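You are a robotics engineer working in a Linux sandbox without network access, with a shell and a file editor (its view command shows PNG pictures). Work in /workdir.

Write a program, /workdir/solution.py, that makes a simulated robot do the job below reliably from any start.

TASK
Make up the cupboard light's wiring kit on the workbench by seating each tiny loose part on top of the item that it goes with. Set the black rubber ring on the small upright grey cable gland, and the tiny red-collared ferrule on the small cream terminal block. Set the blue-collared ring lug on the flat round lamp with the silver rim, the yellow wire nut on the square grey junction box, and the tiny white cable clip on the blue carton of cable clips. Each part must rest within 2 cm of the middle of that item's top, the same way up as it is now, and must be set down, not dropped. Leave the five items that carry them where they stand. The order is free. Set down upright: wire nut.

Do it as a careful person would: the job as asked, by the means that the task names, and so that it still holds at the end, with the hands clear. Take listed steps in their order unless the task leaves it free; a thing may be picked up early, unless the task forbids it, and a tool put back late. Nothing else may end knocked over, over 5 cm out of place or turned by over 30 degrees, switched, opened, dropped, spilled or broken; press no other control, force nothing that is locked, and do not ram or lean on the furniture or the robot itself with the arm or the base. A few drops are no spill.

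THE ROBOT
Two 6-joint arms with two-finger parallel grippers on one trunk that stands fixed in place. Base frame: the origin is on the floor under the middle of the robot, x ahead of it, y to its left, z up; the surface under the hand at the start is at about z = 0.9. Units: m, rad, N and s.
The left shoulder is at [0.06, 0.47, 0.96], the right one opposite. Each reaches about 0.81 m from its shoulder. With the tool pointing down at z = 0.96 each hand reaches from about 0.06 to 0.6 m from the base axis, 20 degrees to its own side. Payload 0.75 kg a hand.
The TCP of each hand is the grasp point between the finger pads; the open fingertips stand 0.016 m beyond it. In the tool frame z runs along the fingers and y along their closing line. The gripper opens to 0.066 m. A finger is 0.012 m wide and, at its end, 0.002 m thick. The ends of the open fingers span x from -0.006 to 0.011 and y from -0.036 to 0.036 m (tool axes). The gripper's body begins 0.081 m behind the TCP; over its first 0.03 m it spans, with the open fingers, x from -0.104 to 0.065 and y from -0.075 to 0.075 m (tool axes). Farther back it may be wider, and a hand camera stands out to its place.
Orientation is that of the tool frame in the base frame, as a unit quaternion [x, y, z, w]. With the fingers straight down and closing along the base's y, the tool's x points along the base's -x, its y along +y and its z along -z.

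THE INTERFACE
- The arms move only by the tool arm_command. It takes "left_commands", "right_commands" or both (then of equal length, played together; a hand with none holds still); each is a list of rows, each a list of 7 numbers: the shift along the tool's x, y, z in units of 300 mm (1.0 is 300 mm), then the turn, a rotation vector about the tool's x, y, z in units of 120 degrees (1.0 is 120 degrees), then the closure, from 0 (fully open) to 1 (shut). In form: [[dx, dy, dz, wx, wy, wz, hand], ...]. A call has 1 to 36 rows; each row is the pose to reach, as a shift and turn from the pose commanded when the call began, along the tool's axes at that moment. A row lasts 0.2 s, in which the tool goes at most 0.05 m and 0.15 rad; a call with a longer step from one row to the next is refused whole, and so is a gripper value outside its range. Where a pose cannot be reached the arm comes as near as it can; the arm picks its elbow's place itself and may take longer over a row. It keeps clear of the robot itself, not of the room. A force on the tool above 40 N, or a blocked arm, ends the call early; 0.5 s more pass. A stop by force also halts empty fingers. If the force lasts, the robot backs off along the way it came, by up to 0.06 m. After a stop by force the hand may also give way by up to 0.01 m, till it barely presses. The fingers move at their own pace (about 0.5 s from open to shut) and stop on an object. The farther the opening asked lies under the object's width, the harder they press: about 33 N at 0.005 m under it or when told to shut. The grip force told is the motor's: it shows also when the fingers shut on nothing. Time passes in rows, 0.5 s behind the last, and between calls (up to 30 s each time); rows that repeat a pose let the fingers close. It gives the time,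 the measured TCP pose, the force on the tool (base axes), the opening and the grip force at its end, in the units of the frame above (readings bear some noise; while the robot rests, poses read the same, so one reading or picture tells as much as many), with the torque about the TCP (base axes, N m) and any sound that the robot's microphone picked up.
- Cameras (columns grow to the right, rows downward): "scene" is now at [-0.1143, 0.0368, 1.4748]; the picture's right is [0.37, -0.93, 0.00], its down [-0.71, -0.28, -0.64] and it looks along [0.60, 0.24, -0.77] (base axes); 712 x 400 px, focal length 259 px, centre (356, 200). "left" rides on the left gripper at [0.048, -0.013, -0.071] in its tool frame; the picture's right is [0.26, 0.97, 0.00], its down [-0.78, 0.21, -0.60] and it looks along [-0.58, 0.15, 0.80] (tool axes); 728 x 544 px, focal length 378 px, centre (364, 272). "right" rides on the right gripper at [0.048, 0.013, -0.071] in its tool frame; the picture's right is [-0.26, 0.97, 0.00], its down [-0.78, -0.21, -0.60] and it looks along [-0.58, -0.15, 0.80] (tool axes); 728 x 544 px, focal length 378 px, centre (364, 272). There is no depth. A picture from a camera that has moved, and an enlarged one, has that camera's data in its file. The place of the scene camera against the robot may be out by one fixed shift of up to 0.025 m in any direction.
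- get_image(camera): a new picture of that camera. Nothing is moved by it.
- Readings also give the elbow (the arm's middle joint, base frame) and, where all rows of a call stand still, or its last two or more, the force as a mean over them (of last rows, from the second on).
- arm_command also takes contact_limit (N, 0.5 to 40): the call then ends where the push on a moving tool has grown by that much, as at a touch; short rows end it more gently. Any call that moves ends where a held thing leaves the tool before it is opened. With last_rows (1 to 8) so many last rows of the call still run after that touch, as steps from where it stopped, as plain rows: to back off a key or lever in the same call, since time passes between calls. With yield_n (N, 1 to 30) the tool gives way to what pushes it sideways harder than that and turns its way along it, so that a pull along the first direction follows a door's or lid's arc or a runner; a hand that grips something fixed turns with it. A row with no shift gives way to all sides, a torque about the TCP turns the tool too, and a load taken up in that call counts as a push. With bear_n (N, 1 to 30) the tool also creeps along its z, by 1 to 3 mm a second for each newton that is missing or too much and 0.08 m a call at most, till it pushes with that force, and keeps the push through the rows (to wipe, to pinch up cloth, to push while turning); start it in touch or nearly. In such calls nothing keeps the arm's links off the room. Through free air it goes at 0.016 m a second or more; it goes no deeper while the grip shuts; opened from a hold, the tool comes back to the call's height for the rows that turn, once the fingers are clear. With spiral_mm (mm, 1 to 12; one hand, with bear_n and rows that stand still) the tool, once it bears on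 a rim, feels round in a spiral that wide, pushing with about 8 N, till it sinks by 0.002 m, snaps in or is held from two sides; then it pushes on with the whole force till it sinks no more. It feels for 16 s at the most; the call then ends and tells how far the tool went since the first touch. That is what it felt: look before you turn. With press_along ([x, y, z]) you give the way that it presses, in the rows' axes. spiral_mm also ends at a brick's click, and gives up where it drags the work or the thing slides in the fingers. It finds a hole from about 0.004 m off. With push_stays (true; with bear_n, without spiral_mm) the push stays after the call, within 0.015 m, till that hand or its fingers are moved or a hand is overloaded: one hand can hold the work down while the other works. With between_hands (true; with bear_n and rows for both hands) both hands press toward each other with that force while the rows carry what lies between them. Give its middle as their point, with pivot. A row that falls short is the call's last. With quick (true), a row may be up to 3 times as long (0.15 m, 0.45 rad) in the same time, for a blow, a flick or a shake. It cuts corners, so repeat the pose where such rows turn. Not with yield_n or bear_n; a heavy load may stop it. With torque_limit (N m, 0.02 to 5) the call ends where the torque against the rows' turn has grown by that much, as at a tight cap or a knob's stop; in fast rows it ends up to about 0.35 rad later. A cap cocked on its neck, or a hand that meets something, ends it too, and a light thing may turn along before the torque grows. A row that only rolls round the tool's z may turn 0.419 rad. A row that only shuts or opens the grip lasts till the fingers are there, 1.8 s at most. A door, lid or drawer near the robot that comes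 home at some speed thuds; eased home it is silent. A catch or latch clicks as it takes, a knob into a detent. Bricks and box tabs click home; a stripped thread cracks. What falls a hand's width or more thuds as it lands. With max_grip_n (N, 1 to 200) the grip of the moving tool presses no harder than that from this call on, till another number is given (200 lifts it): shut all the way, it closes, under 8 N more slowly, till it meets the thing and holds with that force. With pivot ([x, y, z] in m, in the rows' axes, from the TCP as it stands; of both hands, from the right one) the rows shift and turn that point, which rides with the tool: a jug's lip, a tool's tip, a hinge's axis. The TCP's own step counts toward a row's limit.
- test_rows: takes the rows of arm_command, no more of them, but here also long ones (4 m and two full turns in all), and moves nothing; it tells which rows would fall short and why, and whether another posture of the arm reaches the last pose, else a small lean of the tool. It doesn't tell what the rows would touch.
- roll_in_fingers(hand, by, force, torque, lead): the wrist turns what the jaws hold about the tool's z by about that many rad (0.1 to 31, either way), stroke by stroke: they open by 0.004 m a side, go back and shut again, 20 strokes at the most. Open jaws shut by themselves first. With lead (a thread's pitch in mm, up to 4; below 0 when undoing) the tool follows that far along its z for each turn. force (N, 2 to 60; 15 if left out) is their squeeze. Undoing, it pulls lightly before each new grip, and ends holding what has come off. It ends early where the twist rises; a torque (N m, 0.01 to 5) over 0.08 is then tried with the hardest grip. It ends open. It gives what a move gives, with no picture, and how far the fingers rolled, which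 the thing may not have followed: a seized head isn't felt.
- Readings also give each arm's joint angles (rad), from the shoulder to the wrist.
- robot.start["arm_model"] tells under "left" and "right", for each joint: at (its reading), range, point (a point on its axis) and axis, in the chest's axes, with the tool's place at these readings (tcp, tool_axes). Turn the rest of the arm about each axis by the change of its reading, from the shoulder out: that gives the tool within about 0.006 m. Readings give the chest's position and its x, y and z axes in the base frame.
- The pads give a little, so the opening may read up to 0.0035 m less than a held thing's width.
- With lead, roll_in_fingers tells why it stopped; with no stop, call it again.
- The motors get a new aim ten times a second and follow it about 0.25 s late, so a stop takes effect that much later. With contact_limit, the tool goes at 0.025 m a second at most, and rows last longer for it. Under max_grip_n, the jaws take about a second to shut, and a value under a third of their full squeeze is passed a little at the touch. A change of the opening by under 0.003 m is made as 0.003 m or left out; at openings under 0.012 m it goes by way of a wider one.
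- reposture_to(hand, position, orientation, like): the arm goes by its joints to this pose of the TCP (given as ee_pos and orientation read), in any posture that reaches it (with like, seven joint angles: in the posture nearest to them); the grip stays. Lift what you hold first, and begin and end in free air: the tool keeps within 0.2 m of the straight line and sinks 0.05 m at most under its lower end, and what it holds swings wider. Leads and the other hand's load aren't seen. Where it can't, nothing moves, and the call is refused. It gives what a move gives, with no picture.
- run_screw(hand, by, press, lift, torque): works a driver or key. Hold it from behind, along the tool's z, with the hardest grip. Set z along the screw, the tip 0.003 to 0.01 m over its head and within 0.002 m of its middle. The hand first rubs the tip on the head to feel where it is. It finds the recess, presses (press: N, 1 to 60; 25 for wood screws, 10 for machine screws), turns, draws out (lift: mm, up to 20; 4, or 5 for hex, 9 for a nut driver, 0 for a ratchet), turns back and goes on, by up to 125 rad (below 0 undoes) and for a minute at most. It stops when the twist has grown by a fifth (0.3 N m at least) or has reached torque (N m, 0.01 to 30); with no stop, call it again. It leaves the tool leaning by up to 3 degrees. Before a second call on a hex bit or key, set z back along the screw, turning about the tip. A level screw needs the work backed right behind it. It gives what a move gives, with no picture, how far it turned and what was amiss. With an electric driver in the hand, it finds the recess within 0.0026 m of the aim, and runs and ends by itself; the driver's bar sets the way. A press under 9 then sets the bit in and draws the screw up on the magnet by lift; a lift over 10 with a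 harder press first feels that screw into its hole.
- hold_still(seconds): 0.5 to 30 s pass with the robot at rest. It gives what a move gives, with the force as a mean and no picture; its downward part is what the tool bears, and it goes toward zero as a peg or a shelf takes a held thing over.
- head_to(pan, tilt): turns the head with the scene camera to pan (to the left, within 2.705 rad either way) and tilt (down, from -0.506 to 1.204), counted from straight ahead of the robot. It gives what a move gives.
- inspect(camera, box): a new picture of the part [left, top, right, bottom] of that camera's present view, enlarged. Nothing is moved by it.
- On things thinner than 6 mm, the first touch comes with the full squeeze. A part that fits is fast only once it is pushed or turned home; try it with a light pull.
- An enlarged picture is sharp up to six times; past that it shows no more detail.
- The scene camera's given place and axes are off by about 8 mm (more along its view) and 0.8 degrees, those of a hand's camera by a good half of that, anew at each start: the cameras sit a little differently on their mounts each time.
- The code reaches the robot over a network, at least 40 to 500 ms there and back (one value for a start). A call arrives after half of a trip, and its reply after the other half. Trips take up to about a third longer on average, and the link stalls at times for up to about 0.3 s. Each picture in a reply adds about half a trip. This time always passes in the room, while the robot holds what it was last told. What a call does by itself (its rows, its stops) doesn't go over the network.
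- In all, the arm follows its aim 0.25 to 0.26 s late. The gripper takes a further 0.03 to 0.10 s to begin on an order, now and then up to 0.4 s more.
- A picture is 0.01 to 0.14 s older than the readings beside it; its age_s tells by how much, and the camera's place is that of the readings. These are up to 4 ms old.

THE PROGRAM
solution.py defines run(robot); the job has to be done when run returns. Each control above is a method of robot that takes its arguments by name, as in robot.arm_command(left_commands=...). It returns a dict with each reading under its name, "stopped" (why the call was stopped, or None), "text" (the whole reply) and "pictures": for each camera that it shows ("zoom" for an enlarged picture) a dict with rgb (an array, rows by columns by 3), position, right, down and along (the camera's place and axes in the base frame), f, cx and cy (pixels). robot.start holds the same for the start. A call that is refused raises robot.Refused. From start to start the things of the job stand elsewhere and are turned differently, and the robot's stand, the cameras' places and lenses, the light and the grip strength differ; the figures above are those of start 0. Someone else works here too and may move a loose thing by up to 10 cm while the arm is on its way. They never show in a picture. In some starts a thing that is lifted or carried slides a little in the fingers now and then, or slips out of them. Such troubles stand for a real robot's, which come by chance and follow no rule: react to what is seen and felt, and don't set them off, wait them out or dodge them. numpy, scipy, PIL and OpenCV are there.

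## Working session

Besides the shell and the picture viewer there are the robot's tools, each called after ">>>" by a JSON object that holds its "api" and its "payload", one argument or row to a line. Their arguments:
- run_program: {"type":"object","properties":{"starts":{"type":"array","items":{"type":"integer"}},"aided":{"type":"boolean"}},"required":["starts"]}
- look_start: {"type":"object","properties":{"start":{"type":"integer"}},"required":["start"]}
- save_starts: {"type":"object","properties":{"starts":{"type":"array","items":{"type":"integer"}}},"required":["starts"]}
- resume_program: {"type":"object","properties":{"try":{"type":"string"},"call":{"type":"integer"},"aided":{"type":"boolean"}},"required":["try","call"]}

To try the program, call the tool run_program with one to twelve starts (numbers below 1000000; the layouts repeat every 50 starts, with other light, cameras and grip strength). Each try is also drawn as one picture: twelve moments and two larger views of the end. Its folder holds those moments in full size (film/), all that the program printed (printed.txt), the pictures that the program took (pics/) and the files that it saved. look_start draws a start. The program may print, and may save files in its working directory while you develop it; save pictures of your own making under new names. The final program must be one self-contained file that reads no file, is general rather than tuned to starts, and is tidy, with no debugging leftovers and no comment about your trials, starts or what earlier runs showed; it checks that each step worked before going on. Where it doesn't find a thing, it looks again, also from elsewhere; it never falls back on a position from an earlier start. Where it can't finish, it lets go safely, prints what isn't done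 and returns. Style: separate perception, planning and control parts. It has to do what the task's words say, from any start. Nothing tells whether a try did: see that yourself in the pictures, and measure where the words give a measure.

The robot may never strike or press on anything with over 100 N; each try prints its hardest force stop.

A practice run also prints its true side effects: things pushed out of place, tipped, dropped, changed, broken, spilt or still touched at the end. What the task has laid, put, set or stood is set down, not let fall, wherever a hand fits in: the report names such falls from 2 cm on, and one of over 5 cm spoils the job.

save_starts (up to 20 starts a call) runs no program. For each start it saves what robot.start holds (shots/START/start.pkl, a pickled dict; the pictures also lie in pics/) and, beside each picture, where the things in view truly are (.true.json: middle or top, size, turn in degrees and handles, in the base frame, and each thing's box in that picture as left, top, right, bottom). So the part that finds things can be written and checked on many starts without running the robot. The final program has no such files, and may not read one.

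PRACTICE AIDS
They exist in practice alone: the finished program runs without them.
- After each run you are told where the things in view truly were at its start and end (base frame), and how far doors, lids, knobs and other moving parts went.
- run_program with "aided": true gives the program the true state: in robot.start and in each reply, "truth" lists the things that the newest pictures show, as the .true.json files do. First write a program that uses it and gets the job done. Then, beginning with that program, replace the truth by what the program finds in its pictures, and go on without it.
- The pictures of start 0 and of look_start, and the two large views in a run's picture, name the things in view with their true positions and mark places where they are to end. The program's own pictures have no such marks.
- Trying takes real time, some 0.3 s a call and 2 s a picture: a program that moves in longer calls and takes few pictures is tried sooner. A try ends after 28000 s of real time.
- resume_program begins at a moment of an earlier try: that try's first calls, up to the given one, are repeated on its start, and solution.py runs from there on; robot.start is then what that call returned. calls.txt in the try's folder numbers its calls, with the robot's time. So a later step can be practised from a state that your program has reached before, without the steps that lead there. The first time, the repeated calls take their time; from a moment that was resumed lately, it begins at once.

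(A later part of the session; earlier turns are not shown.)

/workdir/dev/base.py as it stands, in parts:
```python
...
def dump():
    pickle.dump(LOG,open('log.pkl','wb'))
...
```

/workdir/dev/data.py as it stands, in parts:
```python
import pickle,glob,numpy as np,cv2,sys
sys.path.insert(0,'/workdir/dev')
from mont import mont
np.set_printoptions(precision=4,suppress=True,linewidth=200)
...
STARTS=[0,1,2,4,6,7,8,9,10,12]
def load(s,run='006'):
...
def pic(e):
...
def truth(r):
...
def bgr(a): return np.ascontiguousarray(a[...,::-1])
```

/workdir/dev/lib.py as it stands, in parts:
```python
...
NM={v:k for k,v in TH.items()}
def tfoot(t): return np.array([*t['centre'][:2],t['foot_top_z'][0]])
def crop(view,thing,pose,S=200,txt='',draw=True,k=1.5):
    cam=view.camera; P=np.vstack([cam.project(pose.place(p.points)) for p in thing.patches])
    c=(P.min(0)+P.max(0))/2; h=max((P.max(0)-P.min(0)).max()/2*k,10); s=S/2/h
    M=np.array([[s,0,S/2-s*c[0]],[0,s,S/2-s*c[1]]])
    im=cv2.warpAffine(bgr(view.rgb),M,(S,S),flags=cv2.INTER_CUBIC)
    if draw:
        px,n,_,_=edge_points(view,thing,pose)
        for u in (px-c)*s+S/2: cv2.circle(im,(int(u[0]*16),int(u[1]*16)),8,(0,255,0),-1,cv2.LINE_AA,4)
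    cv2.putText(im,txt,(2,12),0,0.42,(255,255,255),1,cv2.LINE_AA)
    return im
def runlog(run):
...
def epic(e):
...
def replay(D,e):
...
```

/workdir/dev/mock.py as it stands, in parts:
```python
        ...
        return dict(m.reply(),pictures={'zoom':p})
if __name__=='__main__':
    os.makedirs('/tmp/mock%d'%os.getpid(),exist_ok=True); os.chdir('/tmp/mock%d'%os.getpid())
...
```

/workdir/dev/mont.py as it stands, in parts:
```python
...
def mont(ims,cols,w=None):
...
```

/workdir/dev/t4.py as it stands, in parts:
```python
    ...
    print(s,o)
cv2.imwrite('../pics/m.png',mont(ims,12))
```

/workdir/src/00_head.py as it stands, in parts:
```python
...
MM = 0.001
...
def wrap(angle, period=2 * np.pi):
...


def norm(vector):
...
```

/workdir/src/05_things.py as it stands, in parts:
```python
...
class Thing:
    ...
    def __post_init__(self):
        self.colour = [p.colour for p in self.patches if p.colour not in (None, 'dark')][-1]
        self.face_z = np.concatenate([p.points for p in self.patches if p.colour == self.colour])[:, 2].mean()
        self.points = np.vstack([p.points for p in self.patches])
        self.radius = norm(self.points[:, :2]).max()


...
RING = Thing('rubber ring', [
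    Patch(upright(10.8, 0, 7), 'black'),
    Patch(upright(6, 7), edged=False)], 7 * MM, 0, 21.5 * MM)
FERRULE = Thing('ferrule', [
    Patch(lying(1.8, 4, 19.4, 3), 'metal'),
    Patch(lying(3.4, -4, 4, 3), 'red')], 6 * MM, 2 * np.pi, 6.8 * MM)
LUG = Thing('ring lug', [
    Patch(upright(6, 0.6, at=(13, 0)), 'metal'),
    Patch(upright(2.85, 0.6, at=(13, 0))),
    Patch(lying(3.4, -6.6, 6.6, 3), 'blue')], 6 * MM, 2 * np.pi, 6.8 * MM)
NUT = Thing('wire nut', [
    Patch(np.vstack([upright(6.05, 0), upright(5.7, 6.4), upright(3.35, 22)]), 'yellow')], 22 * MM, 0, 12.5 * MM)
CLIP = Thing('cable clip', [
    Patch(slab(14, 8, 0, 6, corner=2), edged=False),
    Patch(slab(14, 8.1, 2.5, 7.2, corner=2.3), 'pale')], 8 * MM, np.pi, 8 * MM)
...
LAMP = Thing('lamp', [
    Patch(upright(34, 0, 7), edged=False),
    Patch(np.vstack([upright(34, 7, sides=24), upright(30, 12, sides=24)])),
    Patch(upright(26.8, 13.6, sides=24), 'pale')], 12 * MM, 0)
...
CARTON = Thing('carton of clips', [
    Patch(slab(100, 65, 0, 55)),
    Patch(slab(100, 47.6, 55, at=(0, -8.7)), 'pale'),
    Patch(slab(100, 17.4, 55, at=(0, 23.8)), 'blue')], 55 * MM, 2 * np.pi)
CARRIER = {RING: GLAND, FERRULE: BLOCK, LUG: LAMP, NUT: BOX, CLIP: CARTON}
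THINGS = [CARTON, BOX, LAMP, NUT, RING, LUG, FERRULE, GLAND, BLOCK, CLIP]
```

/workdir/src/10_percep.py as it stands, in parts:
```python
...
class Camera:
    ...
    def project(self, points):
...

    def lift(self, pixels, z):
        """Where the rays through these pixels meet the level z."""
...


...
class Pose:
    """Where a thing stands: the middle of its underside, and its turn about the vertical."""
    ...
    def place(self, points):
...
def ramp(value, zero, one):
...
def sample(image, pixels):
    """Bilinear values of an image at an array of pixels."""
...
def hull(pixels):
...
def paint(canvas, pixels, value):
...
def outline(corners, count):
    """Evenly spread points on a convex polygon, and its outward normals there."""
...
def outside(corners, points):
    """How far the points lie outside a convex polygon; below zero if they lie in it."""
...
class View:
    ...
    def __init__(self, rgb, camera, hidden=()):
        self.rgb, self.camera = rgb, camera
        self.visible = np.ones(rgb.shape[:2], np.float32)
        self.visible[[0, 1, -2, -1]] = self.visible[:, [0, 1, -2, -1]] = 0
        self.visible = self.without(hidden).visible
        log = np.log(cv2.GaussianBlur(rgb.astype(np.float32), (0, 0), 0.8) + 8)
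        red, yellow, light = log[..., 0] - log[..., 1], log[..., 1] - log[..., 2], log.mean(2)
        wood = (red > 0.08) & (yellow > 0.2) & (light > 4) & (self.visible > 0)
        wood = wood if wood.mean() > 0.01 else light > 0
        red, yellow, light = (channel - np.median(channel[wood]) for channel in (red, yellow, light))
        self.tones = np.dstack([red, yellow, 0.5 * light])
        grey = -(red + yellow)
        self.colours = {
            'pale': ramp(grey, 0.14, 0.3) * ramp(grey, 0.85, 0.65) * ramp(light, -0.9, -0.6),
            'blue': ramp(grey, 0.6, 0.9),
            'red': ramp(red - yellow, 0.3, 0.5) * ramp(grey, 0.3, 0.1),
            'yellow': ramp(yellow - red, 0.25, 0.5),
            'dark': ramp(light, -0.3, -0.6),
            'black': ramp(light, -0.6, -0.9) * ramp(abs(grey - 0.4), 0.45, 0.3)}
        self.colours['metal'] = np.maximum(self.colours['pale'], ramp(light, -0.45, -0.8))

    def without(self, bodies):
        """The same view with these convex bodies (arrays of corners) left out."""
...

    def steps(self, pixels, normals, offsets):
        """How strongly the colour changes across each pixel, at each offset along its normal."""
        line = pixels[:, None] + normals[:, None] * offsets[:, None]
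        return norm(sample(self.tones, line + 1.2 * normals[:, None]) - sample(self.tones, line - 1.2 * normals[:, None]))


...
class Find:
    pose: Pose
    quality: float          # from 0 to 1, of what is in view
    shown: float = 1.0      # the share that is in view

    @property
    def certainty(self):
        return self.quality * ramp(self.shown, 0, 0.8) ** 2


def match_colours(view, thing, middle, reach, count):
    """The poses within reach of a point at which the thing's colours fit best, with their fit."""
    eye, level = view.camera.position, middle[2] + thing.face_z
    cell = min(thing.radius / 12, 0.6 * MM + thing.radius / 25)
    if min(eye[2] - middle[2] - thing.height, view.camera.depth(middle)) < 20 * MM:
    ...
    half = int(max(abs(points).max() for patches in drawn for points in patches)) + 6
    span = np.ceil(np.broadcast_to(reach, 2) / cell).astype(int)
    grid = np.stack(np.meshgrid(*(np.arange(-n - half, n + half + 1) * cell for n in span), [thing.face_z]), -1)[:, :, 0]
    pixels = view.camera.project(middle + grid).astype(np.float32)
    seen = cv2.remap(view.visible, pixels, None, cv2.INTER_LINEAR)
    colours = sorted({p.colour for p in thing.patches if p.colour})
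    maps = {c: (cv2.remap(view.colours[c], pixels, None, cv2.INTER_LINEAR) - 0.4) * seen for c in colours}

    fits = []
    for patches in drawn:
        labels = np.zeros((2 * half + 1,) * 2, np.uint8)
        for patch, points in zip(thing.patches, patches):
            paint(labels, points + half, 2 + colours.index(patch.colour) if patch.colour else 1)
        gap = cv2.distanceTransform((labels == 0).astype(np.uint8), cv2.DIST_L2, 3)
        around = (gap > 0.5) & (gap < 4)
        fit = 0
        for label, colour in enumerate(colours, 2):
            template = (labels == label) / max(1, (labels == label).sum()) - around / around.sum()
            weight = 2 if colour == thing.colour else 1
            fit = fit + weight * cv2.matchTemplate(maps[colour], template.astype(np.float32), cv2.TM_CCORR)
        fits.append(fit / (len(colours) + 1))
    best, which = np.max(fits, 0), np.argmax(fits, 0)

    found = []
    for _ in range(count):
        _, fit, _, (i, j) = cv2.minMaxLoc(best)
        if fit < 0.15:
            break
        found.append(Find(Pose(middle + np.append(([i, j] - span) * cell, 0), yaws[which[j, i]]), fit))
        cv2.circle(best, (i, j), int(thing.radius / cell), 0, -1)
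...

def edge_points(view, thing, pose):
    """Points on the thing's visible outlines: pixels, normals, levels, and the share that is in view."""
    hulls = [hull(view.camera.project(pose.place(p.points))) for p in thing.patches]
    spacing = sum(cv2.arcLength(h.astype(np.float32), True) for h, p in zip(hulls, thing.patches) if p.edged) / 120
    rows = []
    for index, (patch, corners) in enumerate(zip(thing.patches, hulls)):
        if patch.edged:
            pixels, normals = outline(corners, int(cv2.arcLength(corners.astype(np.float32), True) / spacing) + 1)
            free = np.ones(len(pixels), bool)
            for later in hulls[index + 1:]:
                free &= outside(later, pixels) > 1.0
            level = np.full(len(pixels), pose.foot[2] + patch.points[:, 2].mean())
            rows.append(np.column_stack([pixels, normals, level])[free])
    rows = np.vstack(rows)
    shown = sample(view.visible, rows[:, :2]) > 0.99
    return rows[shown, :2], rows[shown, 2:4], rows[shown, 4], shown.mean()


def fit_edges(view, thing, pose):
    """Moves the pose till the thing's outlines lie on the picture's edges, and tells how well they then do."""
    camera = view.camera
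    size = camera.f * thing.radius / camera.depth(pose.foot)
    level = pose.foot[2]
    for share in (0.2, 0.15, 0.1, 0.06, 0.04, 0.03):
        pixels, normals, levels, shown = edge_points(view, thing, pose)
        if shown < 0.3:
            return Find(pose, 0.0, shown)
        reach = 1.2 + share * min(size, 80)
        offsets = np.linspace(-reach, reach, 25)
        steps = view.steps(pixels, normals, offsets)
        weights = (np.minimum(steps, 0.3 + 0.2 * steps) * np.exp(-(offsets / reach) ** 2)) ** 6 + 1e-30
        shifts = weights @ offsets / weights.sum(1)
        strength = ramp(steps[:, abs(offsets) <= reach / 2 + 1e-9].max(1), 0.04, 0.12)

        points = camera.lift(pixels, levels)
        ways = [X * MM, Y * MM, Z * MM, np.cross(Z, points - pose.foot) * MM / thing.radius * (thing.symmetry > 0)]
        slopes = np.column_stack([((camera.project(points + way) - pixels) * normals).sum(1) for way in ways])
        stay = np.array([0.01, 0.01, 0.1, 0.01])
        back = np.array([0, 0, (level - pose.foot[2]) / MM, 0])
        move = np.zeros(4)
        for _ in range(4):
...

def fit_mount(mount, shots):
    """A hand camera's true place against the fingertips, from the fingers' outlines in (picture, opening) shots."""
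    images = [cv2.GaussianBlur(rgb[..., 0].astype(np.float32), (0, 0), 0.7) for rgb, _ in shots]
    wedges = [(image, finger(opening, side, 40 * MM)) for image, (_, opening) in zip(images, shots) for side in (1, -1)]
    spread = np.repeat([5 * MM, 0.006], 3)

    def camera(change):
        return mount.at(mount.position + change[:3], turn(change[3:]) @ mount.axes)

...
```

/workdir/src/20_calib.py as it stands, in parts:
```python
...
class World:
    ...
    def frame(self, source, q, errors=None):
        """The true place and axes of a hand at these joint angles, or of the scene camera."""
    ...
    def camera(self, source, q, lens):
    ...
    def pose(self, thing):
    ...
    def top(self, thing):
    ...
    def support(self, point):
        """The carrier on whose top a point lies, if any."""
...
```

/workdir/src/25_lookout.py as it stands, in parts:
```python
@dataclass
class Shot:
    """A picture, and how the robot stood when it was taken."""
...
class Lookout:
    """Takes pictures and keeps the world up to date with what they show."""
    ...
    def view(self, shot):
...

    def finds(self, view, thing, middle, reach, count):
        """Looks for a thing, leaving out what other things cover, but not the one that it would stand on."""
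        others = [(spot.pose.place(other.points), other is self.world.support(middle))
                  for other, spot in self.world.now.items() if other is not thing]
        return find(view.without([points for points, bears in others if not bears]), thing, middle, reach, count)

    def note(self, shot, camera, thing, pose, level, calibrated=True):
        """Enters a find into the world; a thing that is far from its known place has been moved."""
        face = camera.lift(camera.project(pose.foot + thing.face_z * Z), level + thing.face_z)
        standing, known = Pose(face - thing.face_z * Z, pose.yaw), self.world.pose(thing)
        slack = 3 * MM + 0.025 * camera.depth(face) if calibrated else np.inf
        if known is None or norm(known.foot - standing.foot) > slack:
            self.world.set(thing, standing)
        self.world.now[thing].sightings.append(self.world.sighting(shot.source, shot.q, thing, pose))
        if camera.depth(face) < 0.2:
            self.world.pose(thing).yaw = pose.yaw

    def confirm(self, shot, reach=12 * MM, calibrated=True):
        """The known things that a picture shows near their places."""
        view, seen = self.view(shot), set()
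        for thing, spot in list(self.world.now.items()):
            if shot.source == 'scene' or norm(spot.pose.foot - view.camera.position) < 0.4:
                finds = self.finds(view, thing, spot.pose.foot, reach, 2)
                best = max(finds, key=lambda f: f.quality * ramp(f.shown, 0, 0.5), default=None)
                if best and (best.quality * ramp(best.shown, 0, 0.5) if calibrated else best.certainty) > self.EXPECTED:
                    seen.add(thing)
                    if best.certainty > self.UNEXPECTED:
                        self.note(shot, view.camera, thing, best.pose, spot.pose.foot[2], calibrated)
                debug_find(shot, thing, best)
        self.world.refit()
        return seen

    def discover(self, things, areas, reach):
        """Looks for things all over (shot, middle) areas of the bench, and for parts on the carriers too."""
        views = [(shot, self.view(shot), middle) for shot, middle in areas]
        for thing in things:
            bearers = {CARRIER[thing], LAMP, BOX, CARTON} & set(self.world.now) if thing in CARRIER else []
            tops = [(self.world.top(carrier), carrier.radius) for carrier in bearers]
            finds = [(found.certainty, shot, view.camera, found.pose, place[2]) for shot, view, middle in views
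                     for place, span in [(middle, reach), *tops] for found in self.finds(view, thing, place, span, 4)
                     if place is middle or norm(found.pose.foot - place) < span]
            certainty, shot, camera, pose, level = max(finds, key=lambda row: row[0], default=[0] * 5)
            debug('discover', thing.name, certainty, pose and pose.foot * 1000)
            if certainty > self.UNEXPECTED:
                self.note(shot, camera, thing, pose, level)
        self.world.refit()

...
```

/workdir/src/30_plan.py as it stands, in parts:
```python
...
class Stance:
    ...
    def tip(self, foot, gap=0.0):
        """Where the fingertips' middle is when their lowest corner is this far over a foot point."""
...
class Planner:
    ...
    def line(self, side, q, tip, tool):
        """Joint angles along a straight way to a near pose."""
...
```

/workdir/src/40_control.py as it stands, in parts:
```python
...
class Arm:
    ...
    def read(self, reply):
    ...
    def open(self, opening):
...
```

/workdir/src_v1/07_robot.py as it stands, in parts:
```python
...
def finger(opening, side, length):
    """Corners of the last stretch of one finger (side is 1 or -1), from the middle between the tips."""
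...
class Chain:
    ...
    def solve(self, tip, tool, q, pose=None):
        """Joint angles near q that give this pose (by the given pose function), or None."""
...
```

```bash
cd /workdir/dev; export OMP_NUM_THREADS=1 OPENBLAS_NUM_THREADS=1; cat >> lib.py <<'E'
def eshot(e):
    p=epic(e); cam=e['kw']['camera']
    if cam=='scene': return Shot('scene',p)
    hidden=[finger(e['opening']-MM,side,75*MM)*[1.15,1.03,1]+MM*Z for side in (1,-1)]
    return Shot(cam,p,e['q'],hidden+([e['load']] if e['held'] else []))
E
python - <<'E'
from lib import *
np.set_printoptions(precision=1)
ims=[]
for run,calls,th in (('009_start12',(20,23,25,37,39,48,54),FERRULE),('009_start10',(59,78,243),RING),('009_start10',(127,),LAMP),('009_start10',(138,),LUG),('009_start2',(51,),FERRULE),('009_start2',(153,),LUG),('009_start2',(208,),CLIP)):
    D=runlog(run)
    for c in calls:
        e=D['pics'][min(D['pics'],key=lambda x:abs(x-c))]; W=replay(D,e); L=Lookout(None,W)
        if 'mounts' not in e or e['kw']['camera'] not in e['mounts']: continue
        V=L.view(eshot(e)); F=L.finds(V,th,W.pose(th).foot,0.012,2)
        if not F: print(c,'none'); continue
        f=max(F,key=lambda f:f.quality); r=match_colours(V,th,f.pose.foot*[1,1,0]+W.pose(th).foot*[0,0,1],0.012,1)
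        ims.append(crop(V,th,f.pose,S=250,txt='%d q%.2f c%.2f z%.0f'%(c,f.quality,r[0].quality if r else 0,f.pose.foot[2]*1000)))
cv2.imwrite('../pics/m.png',mont(ims,6))
E
```

```text
59 none
```

View /workdir/pics/m.png

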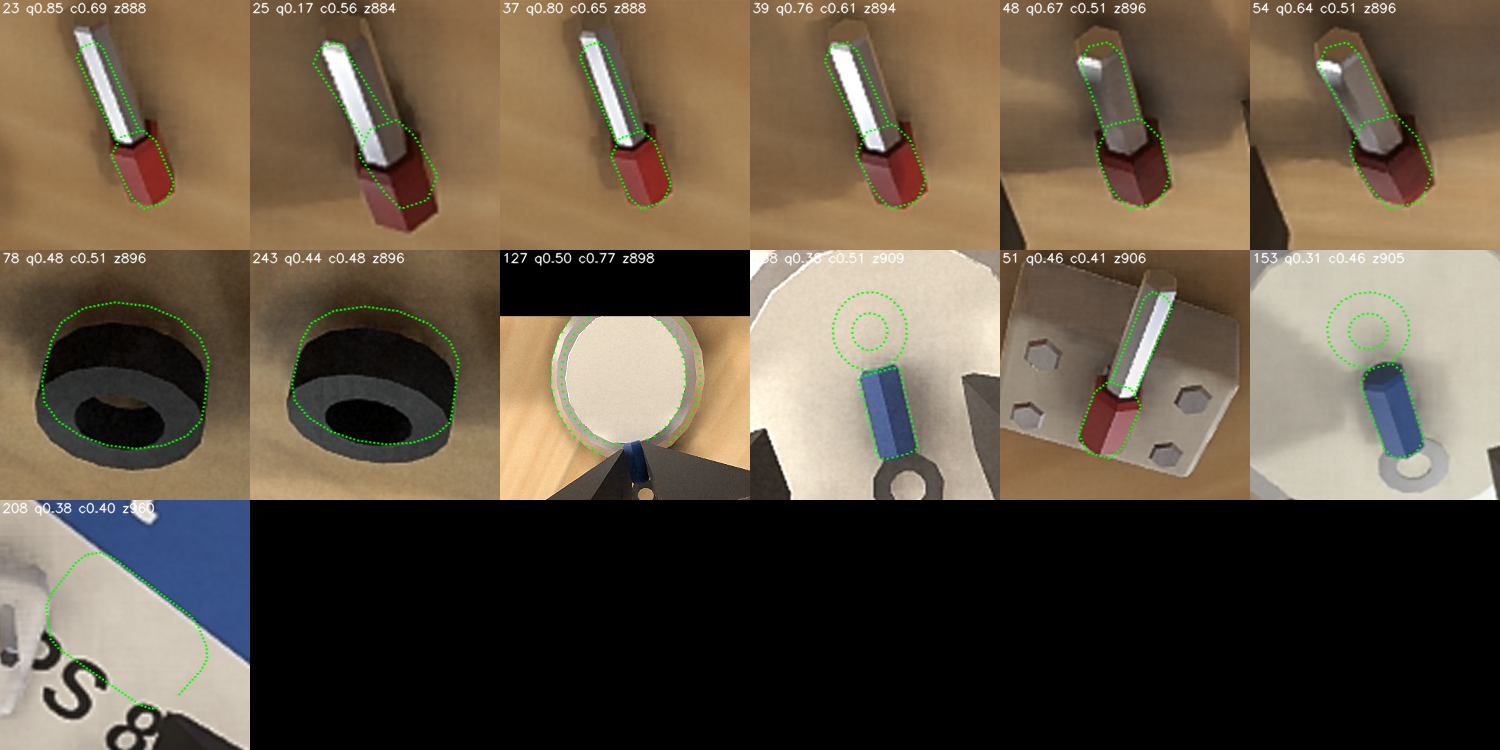

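```bash
cd /workdir/dev; export OMP_NUM_THREADS=1 OPENBLAS_NUM_THREADS=1; cat > t8.py <<'E'
# pixel statistics inside and around parts, at the final fitted world poses
from lib import *
import matplotlib
E
cat > t8.py <<'E'
from lib import *
np.set_printoptions(precision=2)
S={}
for run in sorted(glob.glob('/workdir/runs/009_*')):
    D=runlog(run.split('/')[-1]); F={(c,n):f for c,n,f in D['finds'] if f}
    for c,e in D['pics'].items():
        cam=e['kw']['camera']
        if cam=='scene' or cam not in e['mounts']: continue
        V=None
        for th in (RING,FERRULE,LUG,NUT,CLIP):
            f=F.get((c,th.name))
            if not f or f[0]<0.4 or f[1]<0.95: continue
            if V is None:
                W=replay(D,e); V=Lookout(None,W).view(eshot(e))
                log=np.log(V.rgb.astype(np.float32)+8); ch=np.median((log[...,0]-log[...,2]+0*V.tones[...,0]-(V.tones[...,0]+V.tones[...,1])))
            pose=Pose(f[2],f[3]); m=np.zeros(V.visible.shape,np.uint8); pa=[p for p in th.patches if p.colour==th.colour][0]
            paint(m,V.camera.project(pose.place(pa.points)),1); r=max(1,int(np.sqrt(m.sum())/10))
            if m.sum()<150: continue
            k=lambda r:np.ones((2*r+1,)*2,np.uint8)
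            al=m.copy()
            for p in th.patches: paint(al,V.camera.project(pose.place(p.points)),1)
            out=(cv2.dilate(al,k(4*r))>0)&(cv2.dilate(al,k(r+1))==0)&(V.visible>0)
            if th is RING: paint(m,V.camera.project(pose.place(th.patches[1].points)),0)
            inn=cv2.erode(m,k(r))>0
            if pose.foot[2]>0.91 and th is not RING: continue
            for key,mm in ((NM[th],inn),('out',out)):
                if key=='out' and pose.foot[2]>0.91: continue
                t=V.tones[mm]
                if len(t): t=t[np.random.randint(len(t),size=150)]; S.setdefault(key,[]).append(np.column_stack([t,np.full(150,ch)]))
S={k:np.vstack(v) for k,v in S.items()}; pickle.dump(S,open('/tmp/S.pkl','wb'))
C=dict(ring=(0,0,0),ferrule=(0,0,255),lug=(255,0,0),nut=(0,200,200),clip=(0,180,0),out=(150,180,220))
ims=[]
for name,fx,fy in (('grey vs light',lambda t:-(t[:,0]+t[:,1]),lambda t:2*t[:,2]),('grey/wood vs light',lambda t:-(t[:,0]+t[:,1])/t[:,3]/2,lambda t:2*t[:,2]),('yellow vs red',lambda t:t[:,1],lambda t:2*t[:,0])):
    im=np.full((600,530,3),255,np.uint8)
    for g in np.arange(-3,3,.5):
        cv2.line(im,(int(200+g*200),0),(int(200+g*200),600),(200,200,200) if g else (90,90,90)); cv2.line(im,(0,int(200-g*150)),(600,int(200-g*150)),(200,200,200) if g else (90,90,90))
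    for k in ('out','clip','ferrule','lug','nut','ring'):
        t=S[k]; t=t[np.random.randint(len(t),size=30000 if k=='out' else 4000)]
        x=np.clip((200+fx(t)*200).astype(int),0,529); y=np.clip((200-fy(t)*150).astype(int),0,599); im[y,x]=C[k]
    cv2.putText(im,name,(3,14),0,0.5,(0,0,0)); ims.append(im)
cv2.imwrite('../pics/m.png',np.hstack(ims)); print(np.percentile(S['out'][:,3],[1,10,50,90,99]))
E
python t8.py
```

```text
[0.5  0.5  0.55 0.73 0.75]
```

View /workdir/pics/m.png

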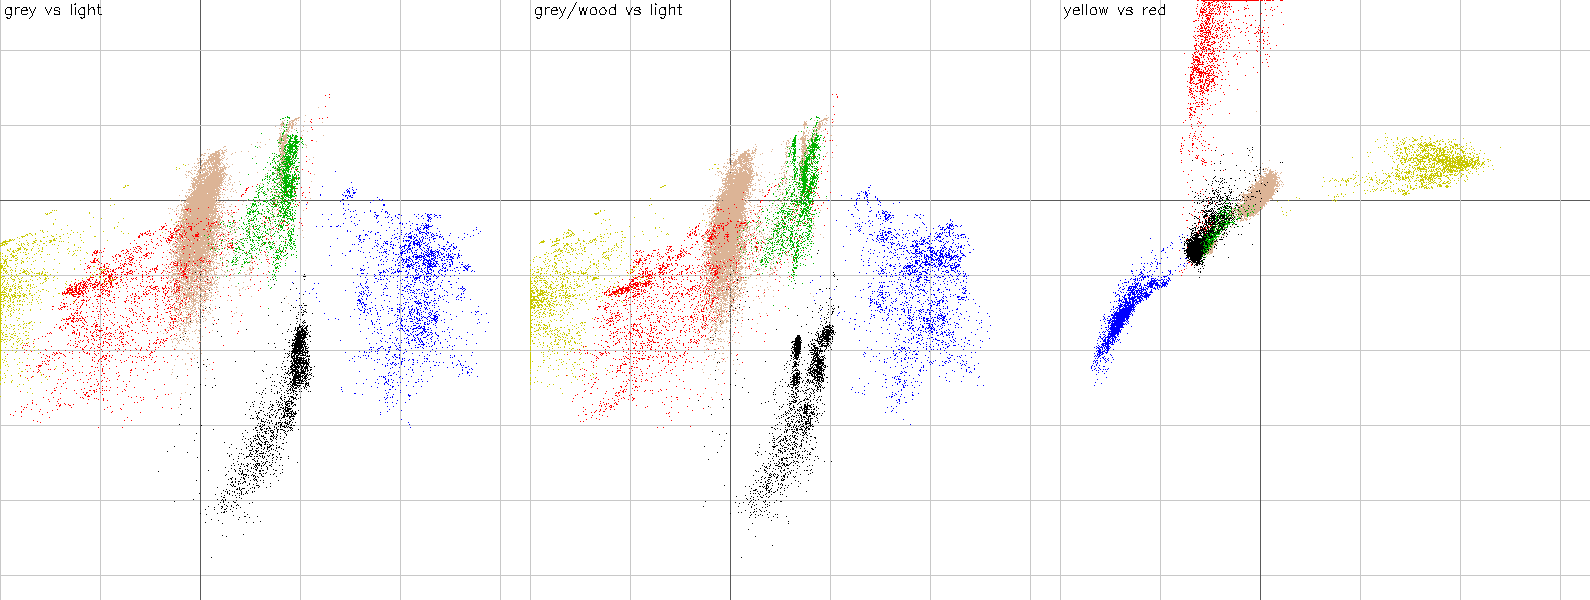

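```bash
cd /workdir; python - <<'E'
def sub(f,a,b,n=1):
    s=open(f).read(); assert s.count(a)>=1,(f,a); open(f,'w').write(s.replace(a,b) if n==0 else s.replace(a,b,n))
f='src/10_percep.py'
sub(f,"'black': ramp(light, -0.6, -0.9) * ramp(abs(grey - 0.4), 0.45, 0.3)}","'black': ramp(light, -0.4, -0.65) * ramp(grey - 0.3 * light, 0.35, 0.55) * ramp(grey, 0.8, 0.65)}")
s=open(f).read()
i=s.index("    def steps(self"); j=s.index("@dataclass\nclass Find")
s=s[:i]+'''    def steps(self, image, pixels, normals, offsets):
        """How an image changes inwards across each pixel, at each offset along its normal."""
        line = pixels[:, None] + normals[:, None] * offsets[:, None]
        return sample(image, line - 1.2 * normals[:, None]) - sample(image, line + 1.2 * normals[:, None])


'''+s[j:]
s=s.replace('''            weight = 2 if colour == thing.colour else 1
            fit = fit + weight * cv2.matchTemplate(maps[colour], template.astype(np.float32), cv2.TM_CCORR)
        fits.append(fit / (len(colours) + 1))
''','''            fit = fit + weights[colour] * cv2.matchTemplate(maps[colour], template.astype(np.float32), cv2.TM_CCORR)
        fits.append(fit / sum(weights.values()))
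''').replace('''
    fits = []
    for patches in drawn:''','''    weights = {c: 2 if c == thing.colour else 0.6 if c == 'metal' else 1 for c in colours}

    fits = []
    for patches in drawn:''')
i=s.index("def edge_points("); j=s.index("def fit_mount(")
s=s[:i]+'''def edge_points(view, thing, pose):
    """Points on the thing's visible outlines: pixels, normals, levels, patches, and the share that is in view."""
    patches = thing.patches
    if thing.width:
        patches = sorted(patches, key=lambda p: -round(norm(pose.place(p.points).mean(0) - view.camera.position), 4))
    hulls = [hull(view.camera.project(pose.place(p.points))) for p in patches]
    lengths = [cv2.arcLength(corners.astype(np.float32), True) * p.edged for corners, p in zip(hulls, patches)]
    rows = []
    for index, (patch, corners) in enumerate(zip(patches, hulls)):
        if patch.edged:
            pixels, normals = outline(corners, int(120 * lengths[index] / sum(lengths)) + 1)
            free = np.ones(len(pixels), bool)
            for later in hulls[index + 1:]:
                free &= outside(later, pixels) > 1.0
            marks = [pose.foot[2] + patch.points[:, 2].mean(), patch.colour == thing.colour]
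            rows.append(np.column_stack([pixels, normals, np.tile(marks, (len(pixels), 1))])[free])
    rows = np.vstack(rows)
    shown = sample(view.visible, rows[:, :2]) > 0.99
    return rows[shown, :2], rows[shown, 2:4], rows[shown, 4], rows[shown, 5], shown.mean()


def fit_edges(view, thing, pose):
    """Moves the pose till the thing's outlines lie on the picture's edges, and tells how well they then do."""
    camera, level = view.camera, pose.foot[2]
    depth = camera.depth(pose.foot)
    size = camera.f * thing.radius / depth
    stay = np.array([0.01, 0.01, 0.05 / depth ** 2, 0.01])
    vivid = thing.width and thing.colour != 'pale'
    for share in (0.2, 0.15, 0.1, 0.06, 0.04, 0.03):
        pixels, normals, levels, coloured, shown = edge_points(view, thing, pose)
        if shown < 0.3:
            return Find(pose, 0.0, shown)
        reach = 1.2 + share * min(size, 80)
        offsets = np.linspace(-reach, reach, 25)
        steps = norm(view.steps(view.tones, pixels, normals, offsets))
        pulls = np.minimum(steps, 0.3 + 0.2 * steps)
        if vivid:
            pulls += 0.5 * coloured[:, None] * np.maximum(view.steps(view.colours[thing.colour], pixels, normals, offsets), 0)
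        weights = (pulls * np.exp(-(offsets / reach) ** 2)) ** 6 + 1e-30
        shifts = weights @ offsets / weights.sum(1)
        strength = ramp(steps[:, abs(offsets) <= reach / 2 + 1e-9].max(1), 0.04, 0.12)
        worth = np.where(coloured, 1.0, 0.3 if vivid else 1.0)

        points = camera.lift(pixels, levels)
        ways = [X * MM, Y * MM, Z * MM, np.cross(Z, points - pose.foot) * MM / thing.radius * (thing.symmetry > 0)]
        slopes = np.column_stack([((camera.project(points + way) - pixels) * normals).sum(1) for way in ways])
        back = np.array([0, 0, (level - pose.foot[2]) / MM, 0])
        move = np.zeros(4)
        for _ in range(4):
            trust = worth * (strength + 0.02) / (1 + ((shifts - slopes @ move) / (reach / 3)) ** 2)
            move = np.linalg.solve(slopes.T * trust @ slopes + np.diag(stay), slopes.T * trust @ shifts + stay * back)
        pose = Pose(pose.foot + move[:3] * MM, pose.yaw + move[3] * MM / thing.radius)
    return Find(pose, np.average(strength, weights=worth), shown)


def find(view, thing, middle, reach, count, yaw=None):
    """The likely places of a thing that stands on the level of a point and within reach of it."""
    finds = []
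    for rough in match_colours(view, thing, middle, reach, count):
        for close in match_colours(view, thing, rough.pose.foot, 0.6 * thing.radius, 1):
            starts = [close.pose]
            if yaw is not None and thing.symmetry and abs(wrap(yaw - close.pose.yaw, thing.symmetry)) > 0.15:
                starts.append(Pose(close.pose.foot, yaw))
            for start in starts:
                fitted = fit_edges(view, thing, start)
                misfit = abs(fitted.pose.foot[2] - middle[2]) / (view.camera.position[2] - middle[2])
                fitted.quality *= ramp(close.quality / max(fitted.shown, 0.5), 0, 0.65) * ramp(misfit, 0.3, 0.08)
                finds.append(fitted)
    return finds


'''+s[j:]
open(f,'w').write(s)
f='src/25_lookout.py'
sub(f,"def finds(self, view, thing, middle, reach, count):","def finds(self, view, thing, middle, reach, count, yaw=None):")
sub(f,"thing, middle, reach, count)\n","thing, middle, reach, count, yaw)\n")
sub(f,"self.finds(view, thing, spot.pose.foot, reach, 2)","self.finds(view, thing, spot.pose.foot, reach, 2, spot.pose.yaw)")
sub('dev/lib.py',"px,n,_,_=edge_points","px,n,*_=edge_points")
E
cat > dev/t9.py <<'E'
# finder on recorded hand pictures against the truth
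from lib import *
from multiprocessing import Pool
np.set_printoptions(precision=2)
def truths(D):
    T={}; out={}
    for e in D['log']:
        if 'r' in e:
            T={**T,**{n:dict(t,call=e['call']) for n,t in e['r']['truth'].items()}}; out[e['call']]=T
    return out
def tpose(n,t):
    yaw=np.radians(t['yaw']); f=tfoot(t)
    if n=='lug': f=f-0.0056*np.array([np.cos(yaw),np.sin(yaw),0])
    return Pose(f,yaw)
def one(run):
    D=runlog(run); TT=truths(D); R=[]; rng=np.random.default_rng(0)
    for c,e in D['pics'].items():
        cam=e['kw']['camera']
        if cam=='scene' or cam not in e['mounts'] or abs(e['errors'][cam]).max()==0: continue
        W=replay(D,e); L=Lookout(None,W); V=L.view(eshot(e)); tip=W.frame(cam,e['q'])[0]
        for th in list(W.now):
            n=NM[th]; p=W.pose(th); t=TT[c].get(n)
            if th.name==e['held'] or norm(p.foot-tip)>0.13 or not t or t['tilt']>5: continue
            tp=tpose(n,t)
            if norm(tp.foot-p.foot)>0.012: continue
            V2=V.without([s.pose.place(o.points) for o,s in W.now.items() if o is not th and o is not W.support(p.foot)])
            sh=edge_points(V2,th,p)[-1]
            if sh<0.5: continue
            yaw=p.yaw if p.foot[2]<0.905 else p.yaw+np.pi*(abs(wrap(p.yaw-tp.yaw))>np.pi/2)
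            F=L.finds(V,th,p.foot,0.012,2,yaw); f=max(F,key=lambda f:f.quality*ramp(f.shown,0,.5),default=Find(p,0,sh))
            face=V.camera.lift(V.camera.project(f.pose.foot+th.face_z*Z),p.foot[2]+th.face_z)
            R.append(dict(run=run,c=c,n=n+('^' if p.foot[2]>0.905 else ''),q=f.quality,sh=f.shown,d=norm((face-p.foot)[:2])*1000,dz=(f.pose.foot[2]-p.foot[2])*1000,dy=np.degrees(wrap(f.pose.yaw-tp.yaw,th.symmetry)) if th.symmetry else 0,near=norm(p.foot-tip)<0.07,im=crop(V,th,f.pose,S=130,txt='%s:%d %.2f'%(run[-2:],c,f.quality))))
        if c%3==0:
            for th in THINGS:
                p=np.append(tip[:2]+rng.normal(0,0.015,2),0.9)
                if th in W.now and norm(W.pose(th).foot-p)<0.05+2*th.radius or th.name==e['held'] or NM[th] in TT[c] and norm(tfoot(TT[c][NM[th]])-p)<0.05+2*th.radius: continue
                F=L.finds(V,th,p,0.025,2); f=max(F,key=lambda f:f.quality*ramp(f.shown,0,.5),default=None)
                R.append(dict(run=run,c=c,n='no '+NM[th],q=f.quality*ramp(f.shown,0,.5) if f else 0,im=f and crop(V,th,f.pose,S=130,txt='NO %s %.2f'%(NM[th],f.quality))))
    return R
if __name__=='__main__':
    runs=[r.split('/')[-1] for a in sys.argv[1:] for r in sorted(glob.glob('/workdir/runs/'+a))]
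    R=sum(Pool(2).map(one,runs,1),[]); pickle.dump(R,open('/tmp/R.pkl','wb')); ims=[]
    for n in sorted({r['n'] for r in R}):
        A=[r for r in R if r['n']==n]; g=lambda k:np.array([r[k] for r in A])
        if n.startswith('no'):
            print('%-10s %3d q max'%(n,len(A)),np.sort(g('q'))[-3:]); ims+=[r['im'] for r in sorted(A,key=lambda r:-r['q'])[:2] if r['q']>0.45]
        else:
            print('%-10s %3d q'%(n,len(A)),np.percentile(g('q'),[0,3,10,50]),'d',np.percentile(g('d'),[50,90,100]),'dz',np.percentile(g('dz'),[5,50,95]),'dyaw',np.percentile(abs(g('dy')),[50,90,100]))
            ims+=[r['im'] for r in sorted(A,key=lambda r:r['q'])[:5] if r['q']<0.62]
    cv2.imwrite('../pics/m.png',mont(ims,12))
E
cd dev; export OMP_NUM_THREADS=1 OPENBLAS_NUM_THREADS=1; time python t9.py '009_*'
```

```text
block       27 q [0.44 0.52 0.73 0.9 ] d [0.93 2.08 3.92] dz [-0.76  0.03  0.48] dyaw [ 0.54  1.37 15.33]
box         18 q [0.65 0.78 0.93 0.99] d [ 1.16  2.26 65.68] dz [-1.96 -0.15  3.23] dyaw [0.24 1.77 7.99]
carton      17 q [0.47 0.58 0.75 1.  ] d [0.97 2.73 3.29] dz [-1.45 -0.52 -0.29] dyaw [0.41 0.87 2.44]
clip        26 q [0.92 0.94 0.96 0.99] d [0.47 1.38 1.81] dz [-0.21 -0.04  0.26] dyaw [0.33 1.12 3.53]
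clip^       10 q [0.25 0.25 0.26 0.33] d [12.03 14.48 15.21] dz [-0.14  0.34  2.62] dyaw [16.28 72.33 83.28]
ferrule     39 q [0.68 0.73 0.79 0.97] d [1.05 4.05 9.49] dz [-1.12 -0.47  0.07] dyaw [0.41 1.21 2.61]
ferrule^    24 q [0.56 0.6  0.63 0.92] d [1.03 2.77 4.4 ] dz [-0.75 -0.11  0.08] dyaw [  2.08 132.37 172.22]
gland       14 q [0.   0.36 0.94 0.98] d [0.33 2.52 3.2 ] dz [-0.58  0.3   1.19] dyaw [29.31 29.9  29.93]
lamp        42 q [0.31 0.38 0.48 0.77] d [1.28 3.56 5.77] dz [-2.02 -0.38  1.2 ] dyaw [0. 0. 0.]
lug         30 q [0.67 0.74 0.78 1.  ] d [0.55 3.08 4.01] dz [-0.99 -0.75 -0.25] dyaw [ 0.85  1.37 12.4 ]
lug^        16 q [0.69 0.7  0.72 0.83] d [1.   3.19 3.36] dz [-2.33 -0.94 -0.44] dyaw [1.27 3.75 3.98]
no block    93 q max [0.23 0.26 0.37]
no box      84 q max [0.57 0.59 0.62]
no carton   82 q max [0.03 0.06 0.22]
no clip     91 q max [0.75 0.81 0.81]
no ferrule  74 q max [0.46 0.53 0.54]
no gland    91 q max [0.15 0.19 0.21]
no lamp     86 q max [0.03 0.14 0.23]
no lug      85 q max [0.42 0.46 0.66]
no nut      93 q max [0.26 0.29 0.3 ]
no ring     77 q max [0.02 0.06 0.15]
nut         17 q [0.94 0.97 1.   1.  ] d [0.42 0.82 4.32] dz [-0.92 -0.26  0.29] dyaw [0. 0. 0.]
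nut^         6 q [1. 1. 1. 1.] d [0.81 2.02 2.17] dz [-1.74 -1.6  -1.3 ] dyaw [0. 0. 0.]
ring        41 q [1. 1. 1. 1.] d [0.49 1.84 2.86] dz [-1.47 -0.71 -0.13] dyaw [0. 0. 0.]
ring^       28 q [0.99 1.   1.   1.  ] d [0.32 0.78 1.71] dz [-0.35  0.27  0.64] dyaw [0. 0. 0.]
real	0m19.646s
user	0m34.830s
sys	0m0.388s
```

View /workdir/pics/m.png

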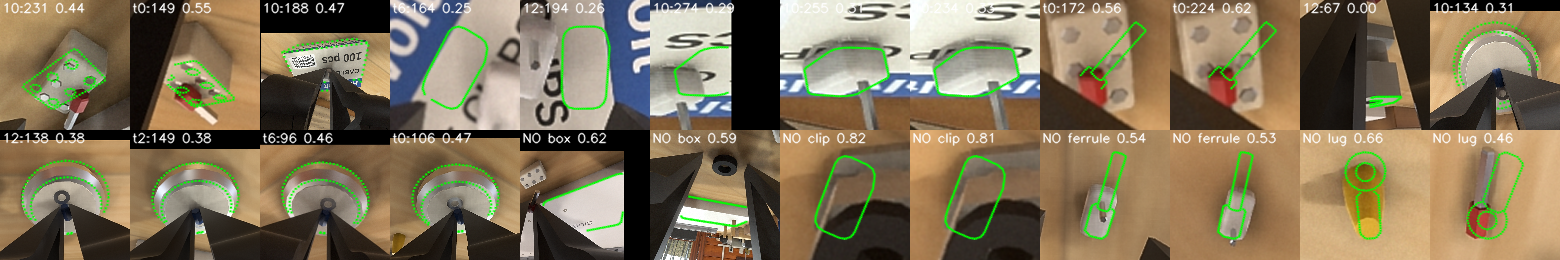

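```bash
cd /workdir/dev; export OMP_NUM_THREADS=1 OPENBLAS_NUM_THREADS=1; python - <<'E'
from lib import *
R=pickle.load(open('/tmp/R.pkl','rb')); ims=[]
B=[(r['run'],r['c']) for r in sorted([r for r in R if r['n']=='no clip'],key=lambda r:-r['q'])[:3]]+[('009_start0',35),('009_start0',77),('009_start0',14)]
for run,c in B:
    D=runlog(run); e=D['pics'][min(D['pics'],key=lambda x:abs(x-c))]; W=replay(D,D['pics'][max(D['pics'])]); V=Lookout(None,W).view(eshot(e))
    im=bgr((255*(V.rgb/255.)**0.6).astype(np.uint8)); im[V.visible==0,1]//=2; ims.append(cv2.resize(im,(520,388)))
cv2.imwrite('../pics/m.png',mont(ims,3))
E
```

```text
(no output)
```

View /workdir/pics/m.png

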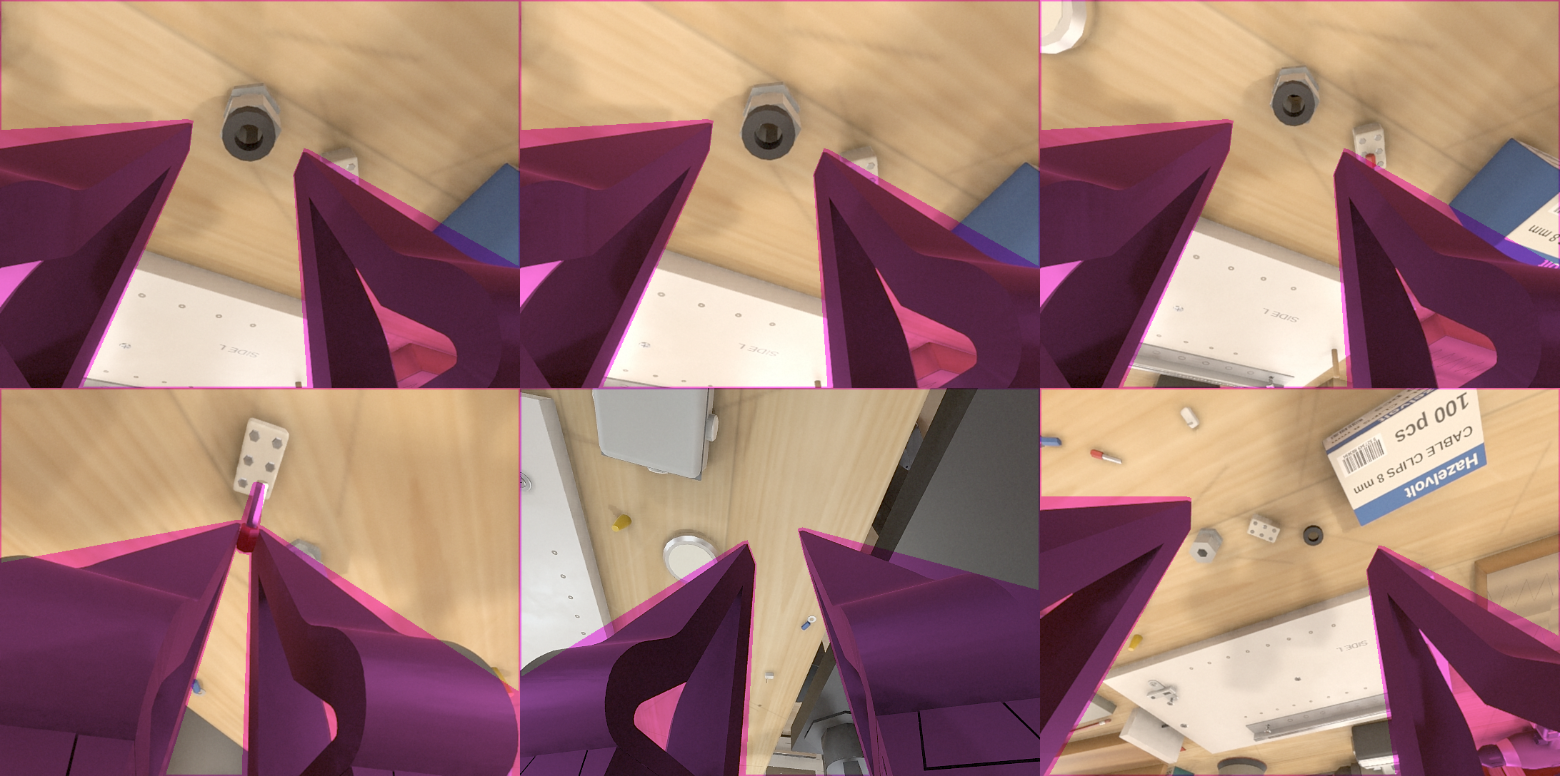

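```bash
cd /workdir; python - <<'E'
def sub(f,a,b,n=1):
    s=open(f).read(); assert s.count(a)>=1,(f,a); open(f,'w').write(s.replace(a,b) if n==0 else s.replace(a,b,n))
f='src/10_percep.py'
s=open(f).read()
s=s.replace('''    return Find(pose, np.average(strength, weights=worth), shown)
''','''
    inner = 0.75 * pixels + 0.25 * camera.project(pose.place(thing.face))
    filled = coloured @ sample(view.colours[thing.colour], inner) / max(coloured.sum(), 10)
    misfit = abs(pose.foot[2] - level) / (camera.position[2] - level)
    return Find(pose, np.average(strength, weights=worth) * ramp(filled, 0.15, 0.65) * ramp(misfit, 0.2, 0.06), shown)
''')
i=s.index("def find(view"); j=s.index("def fit_mount(")
s=s[:i]+'''def search(view, thing, middle, reach):
    """The likely places of a thing that stands on the level of a point and within reach of it."""
    finds = []
    for rough in match_colours(view, thing, middle, reach, 4):
        for close in match_colours(view, thing, rough.pose.foot, 0.6 * thing.radius, 1):
            finds.append(fit_edges(view, thing, close.pose))
            finds[-1].quality *= ramp(close.quality, 0, 0.65)
    return finds


def recognise(view, thing, pose, reach):
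    """The best fit of a thing at about the pose that it is known to have."""
    starts = [match.pose for match in match_colours(view, thing, pose.foot, reach, 1)]
    if thing.symmetry:
        starts += [Pose(start.foot, pose.yaw) for start in starts if abs(wrap(start.yaw - pose.yaw, thing.symmetry)) > 0.15]
    finds = [fit_edges(view, thing, start) for start in (*starts, pose)]
    return max(finds, key=lambda found: found.likelihood - 0.03 * (found is finds[-1]))


'''+s[j:]
s=s.replace('''    @property
    def certainty(self):
''','''    @property
    def likelihood(self):
        """For telling whether a thing is still there: half of it is enough."""
        return self.quality * ramp(self.shown, 0, 0.5)

    @property
    def certainty(self):
        """For telling where a thing is: most of it has to show."""
''')
open(f,'w').write(s)
sub('src/05_things.py',"""        self.face_z = np.concatenate([p.points for p in self.patches if p.colour == self.colour])[:, 2].mean()
""","""        self.face = np.concatenate([p.points for p in self.patches if p.colour == self.colour]).mean(0)
        self.face_z = self.face[2]
""")
f='src/25_lookout.py'
s=open(f).read()
i=s.index("    def finds(self"); j=s.index("    def note(self")
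s=s[:i]+'''    def uncovered(self, view, thing, foot):
        """The view without the other things, but for the one that a thing at this point would stand on."""
        but = (thing, self.world.support(foot))
        return view.without([spot.pose.place(other.points) for other, spot in self.world.now.items() if other not in but])

'''+s[j:]
s=s.replace('''                finds = self.finds(view, thing, spot.pose.foot, reach, 2, spot.pose.yaw)
                best = max(finds, key=lambda f: f.quality * ramp(f.shown, 0, 0.5), default=None)
                if best and (best.quality * ramp(best.shown, 0, 0.5) if calibrated else best.certainty) > self.EXPECTED:
''','''                best = recognise(self.uncovered(view, thing, spot.pose.foot), thing, spot.pose, reach)
                if best.likelihood > self.EXPECTED:
''').replace("for found in self.finds(view, thing, place, span, 4)","for found in search(self.uncovered(view, thing, place), thing, place, span)")
open(f,'w').write(s)
sub('dev/t9.py',"F=L.finds(V,th,p.foot,0.012,2,yaw); f=max(F,key=lambda f:f.quality*ramp(f.shown,0,.5),default=Find(p,0,sh))","f=recognise(V2,th,Pose(p.foot,yaw),0.012)")
sub('dev/t9.py',"F=L.finds(V,th,p,0.025,2); f=max(F,key=lambda f:f.quality*ramp(f.shown,0,.5),default=None)","f=recognise(L.uncovered(V,th,p),th,Pose(p,rng.uniform(0,6)),0.025)")
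sub('dev/t9.py',"""        if c%3==0:""","""        if e['held']=='cable clip' and norm(tip-W.top(CARTON))<0.06 and tip[2]>0.97:
            for k in range(12):
                p=W.top(CARTON)+np.append(rng.normal(0,0.002,2),0); f=fit_edges(L.uncovered(V,CLIP,p),CLIP,Pose(p,rng.uniform(0,6)))
                R.append(dict(run=run,c=c,n='no clip^',q=f.likelihood,im=crop(V,CLIP,f.pose,S=130,txt='NO^ %.2f'%f.quality)))
        if c%3==0 and not (run=='009_start0' and c>165):""")
sub('dev/t9.py',"if th.name==e['held'] or norm","if th.name==e['held'] or e['held'] and tip[2]<p.foot[2]+th.height+0.008 and th not in CARRIER or norm")
E
cd dev; export OMP_NUM_THREADS=1 OPENBLAS_NUM_THREADS=1; time python t9.py '009_*'
```

```text
block       25 q [0.78 0.8  0.82 0.9 ] d [0.94 2.02 2.13] dz [-0.84  0.02  0.4 ] dyaw [0.56 1.24 2.22]
box         14 q [0.57 0.72 0.94 1.  ] d [ 1.28  2.48 30.92] dz [-1.45  0.02  2.68] dyaw [0.22 1.36 4.9 ]
carton      12 q [0.99 0.99 0.99 1.  ] d [0.91 2.75 3.29] dz [-1.17 -0.51 -0.28] dyaw [0.4  0.73 0.96]
clip        26 q [0.92 0.94 0.96 0.99] d [0.47 1.38 1.79] dz [-0.21 -0.04  0.26] dyaw [0.34 1.12 3.19]
clip^       10 q [0.46 0.48 0.54 0.72] d [ 6.38 14.05 14.31] dz [-0.03  0.36  2.28] dyaw [12.68 72.42 83.36]
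ferrule     39 q [0.91 0.95 0.97 1.  ] d [1.05 4.05 9.49] dz [-1.12 -0.47  0.07] dyaw [0.41 1.21 2.84]
ferrule^    24 q [0.66 0.68 0.7  0.96] d [1.1  2.77 4.4 ] dz [-0.75 -0.11  0.1 ] dyaw [  2.17 132.68 172.22]
gland       13 q [0.93 0.94 0.96 0.98] d [0.34 2.64 3.2 ] dz [-0.61  0.34  1.24] dyaw [29.31 29.86 29.9 ]
lamp        34 q [0.57 0.58 0.71 0.82] d [1.   3.31 5.38] dz [-2.21 -0.29  2.29] dyaw [0. 0. 0.]
lug         30 q [0.   0.63 1.   1.  ] d [0.55 3.32 5.37] dz [-0.99 -0.75 -0.25] dyaw [ 0.85  1.37 25.26]
lug^        16 q [0.87 0.87 0.87 0.98] d [0.99 3.19 3.36] dz [-2.33 -0.93 -0.44] dyaw [1.27 3.88 3.97]
no block    92 q max [0.25 0.29 0.3 ]
no box      77 q max [0.18 0.19 0.32]
no carton   76 q max [0.   0.   0.01]
no clip     87 q max [0.7  0.71 0.75]
no clip^    72 q max [0.47 0.53 0.53]
no ferrule  72 q max [0. 0. 0.]
no gland    90 q max [0.29 0.3  0.35]
no lamp     82 q max [0.01 0.01 0.21]
no lug      75 q max [0. 0. 0.]
no nut      85 q max [0. 0. 0.]
no ring     75 q max [0. 0. 0.]
nut         17 q [0.94 0.97 1.   1.  ] d [0.42 0.82 4.32] dz [-0.92 -0.26  0.29] dyaw [0. 0. 0.]
nut^         6 q [1. 1. 1. 1.] d [0.81 2.02 2.17] dz [-1.74 -1.6  -1.3 ] dyaw [0. 0. 0.]
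ring        41 q [1. 1. 1. 1.] d [0.49 1.84 2.86] dz [-1.47 -0.71 -0.13] dyaw [0. 0. 0.]
ring^       28 q [0.99 1.   1.   1.  ] d [0.32 0.78 1.71] dz [-0.35  0.27  0.64] dyaw [0. 0. 0.]
real	0m16.447s
user	0m28.450s
sys	0m0.378s
```

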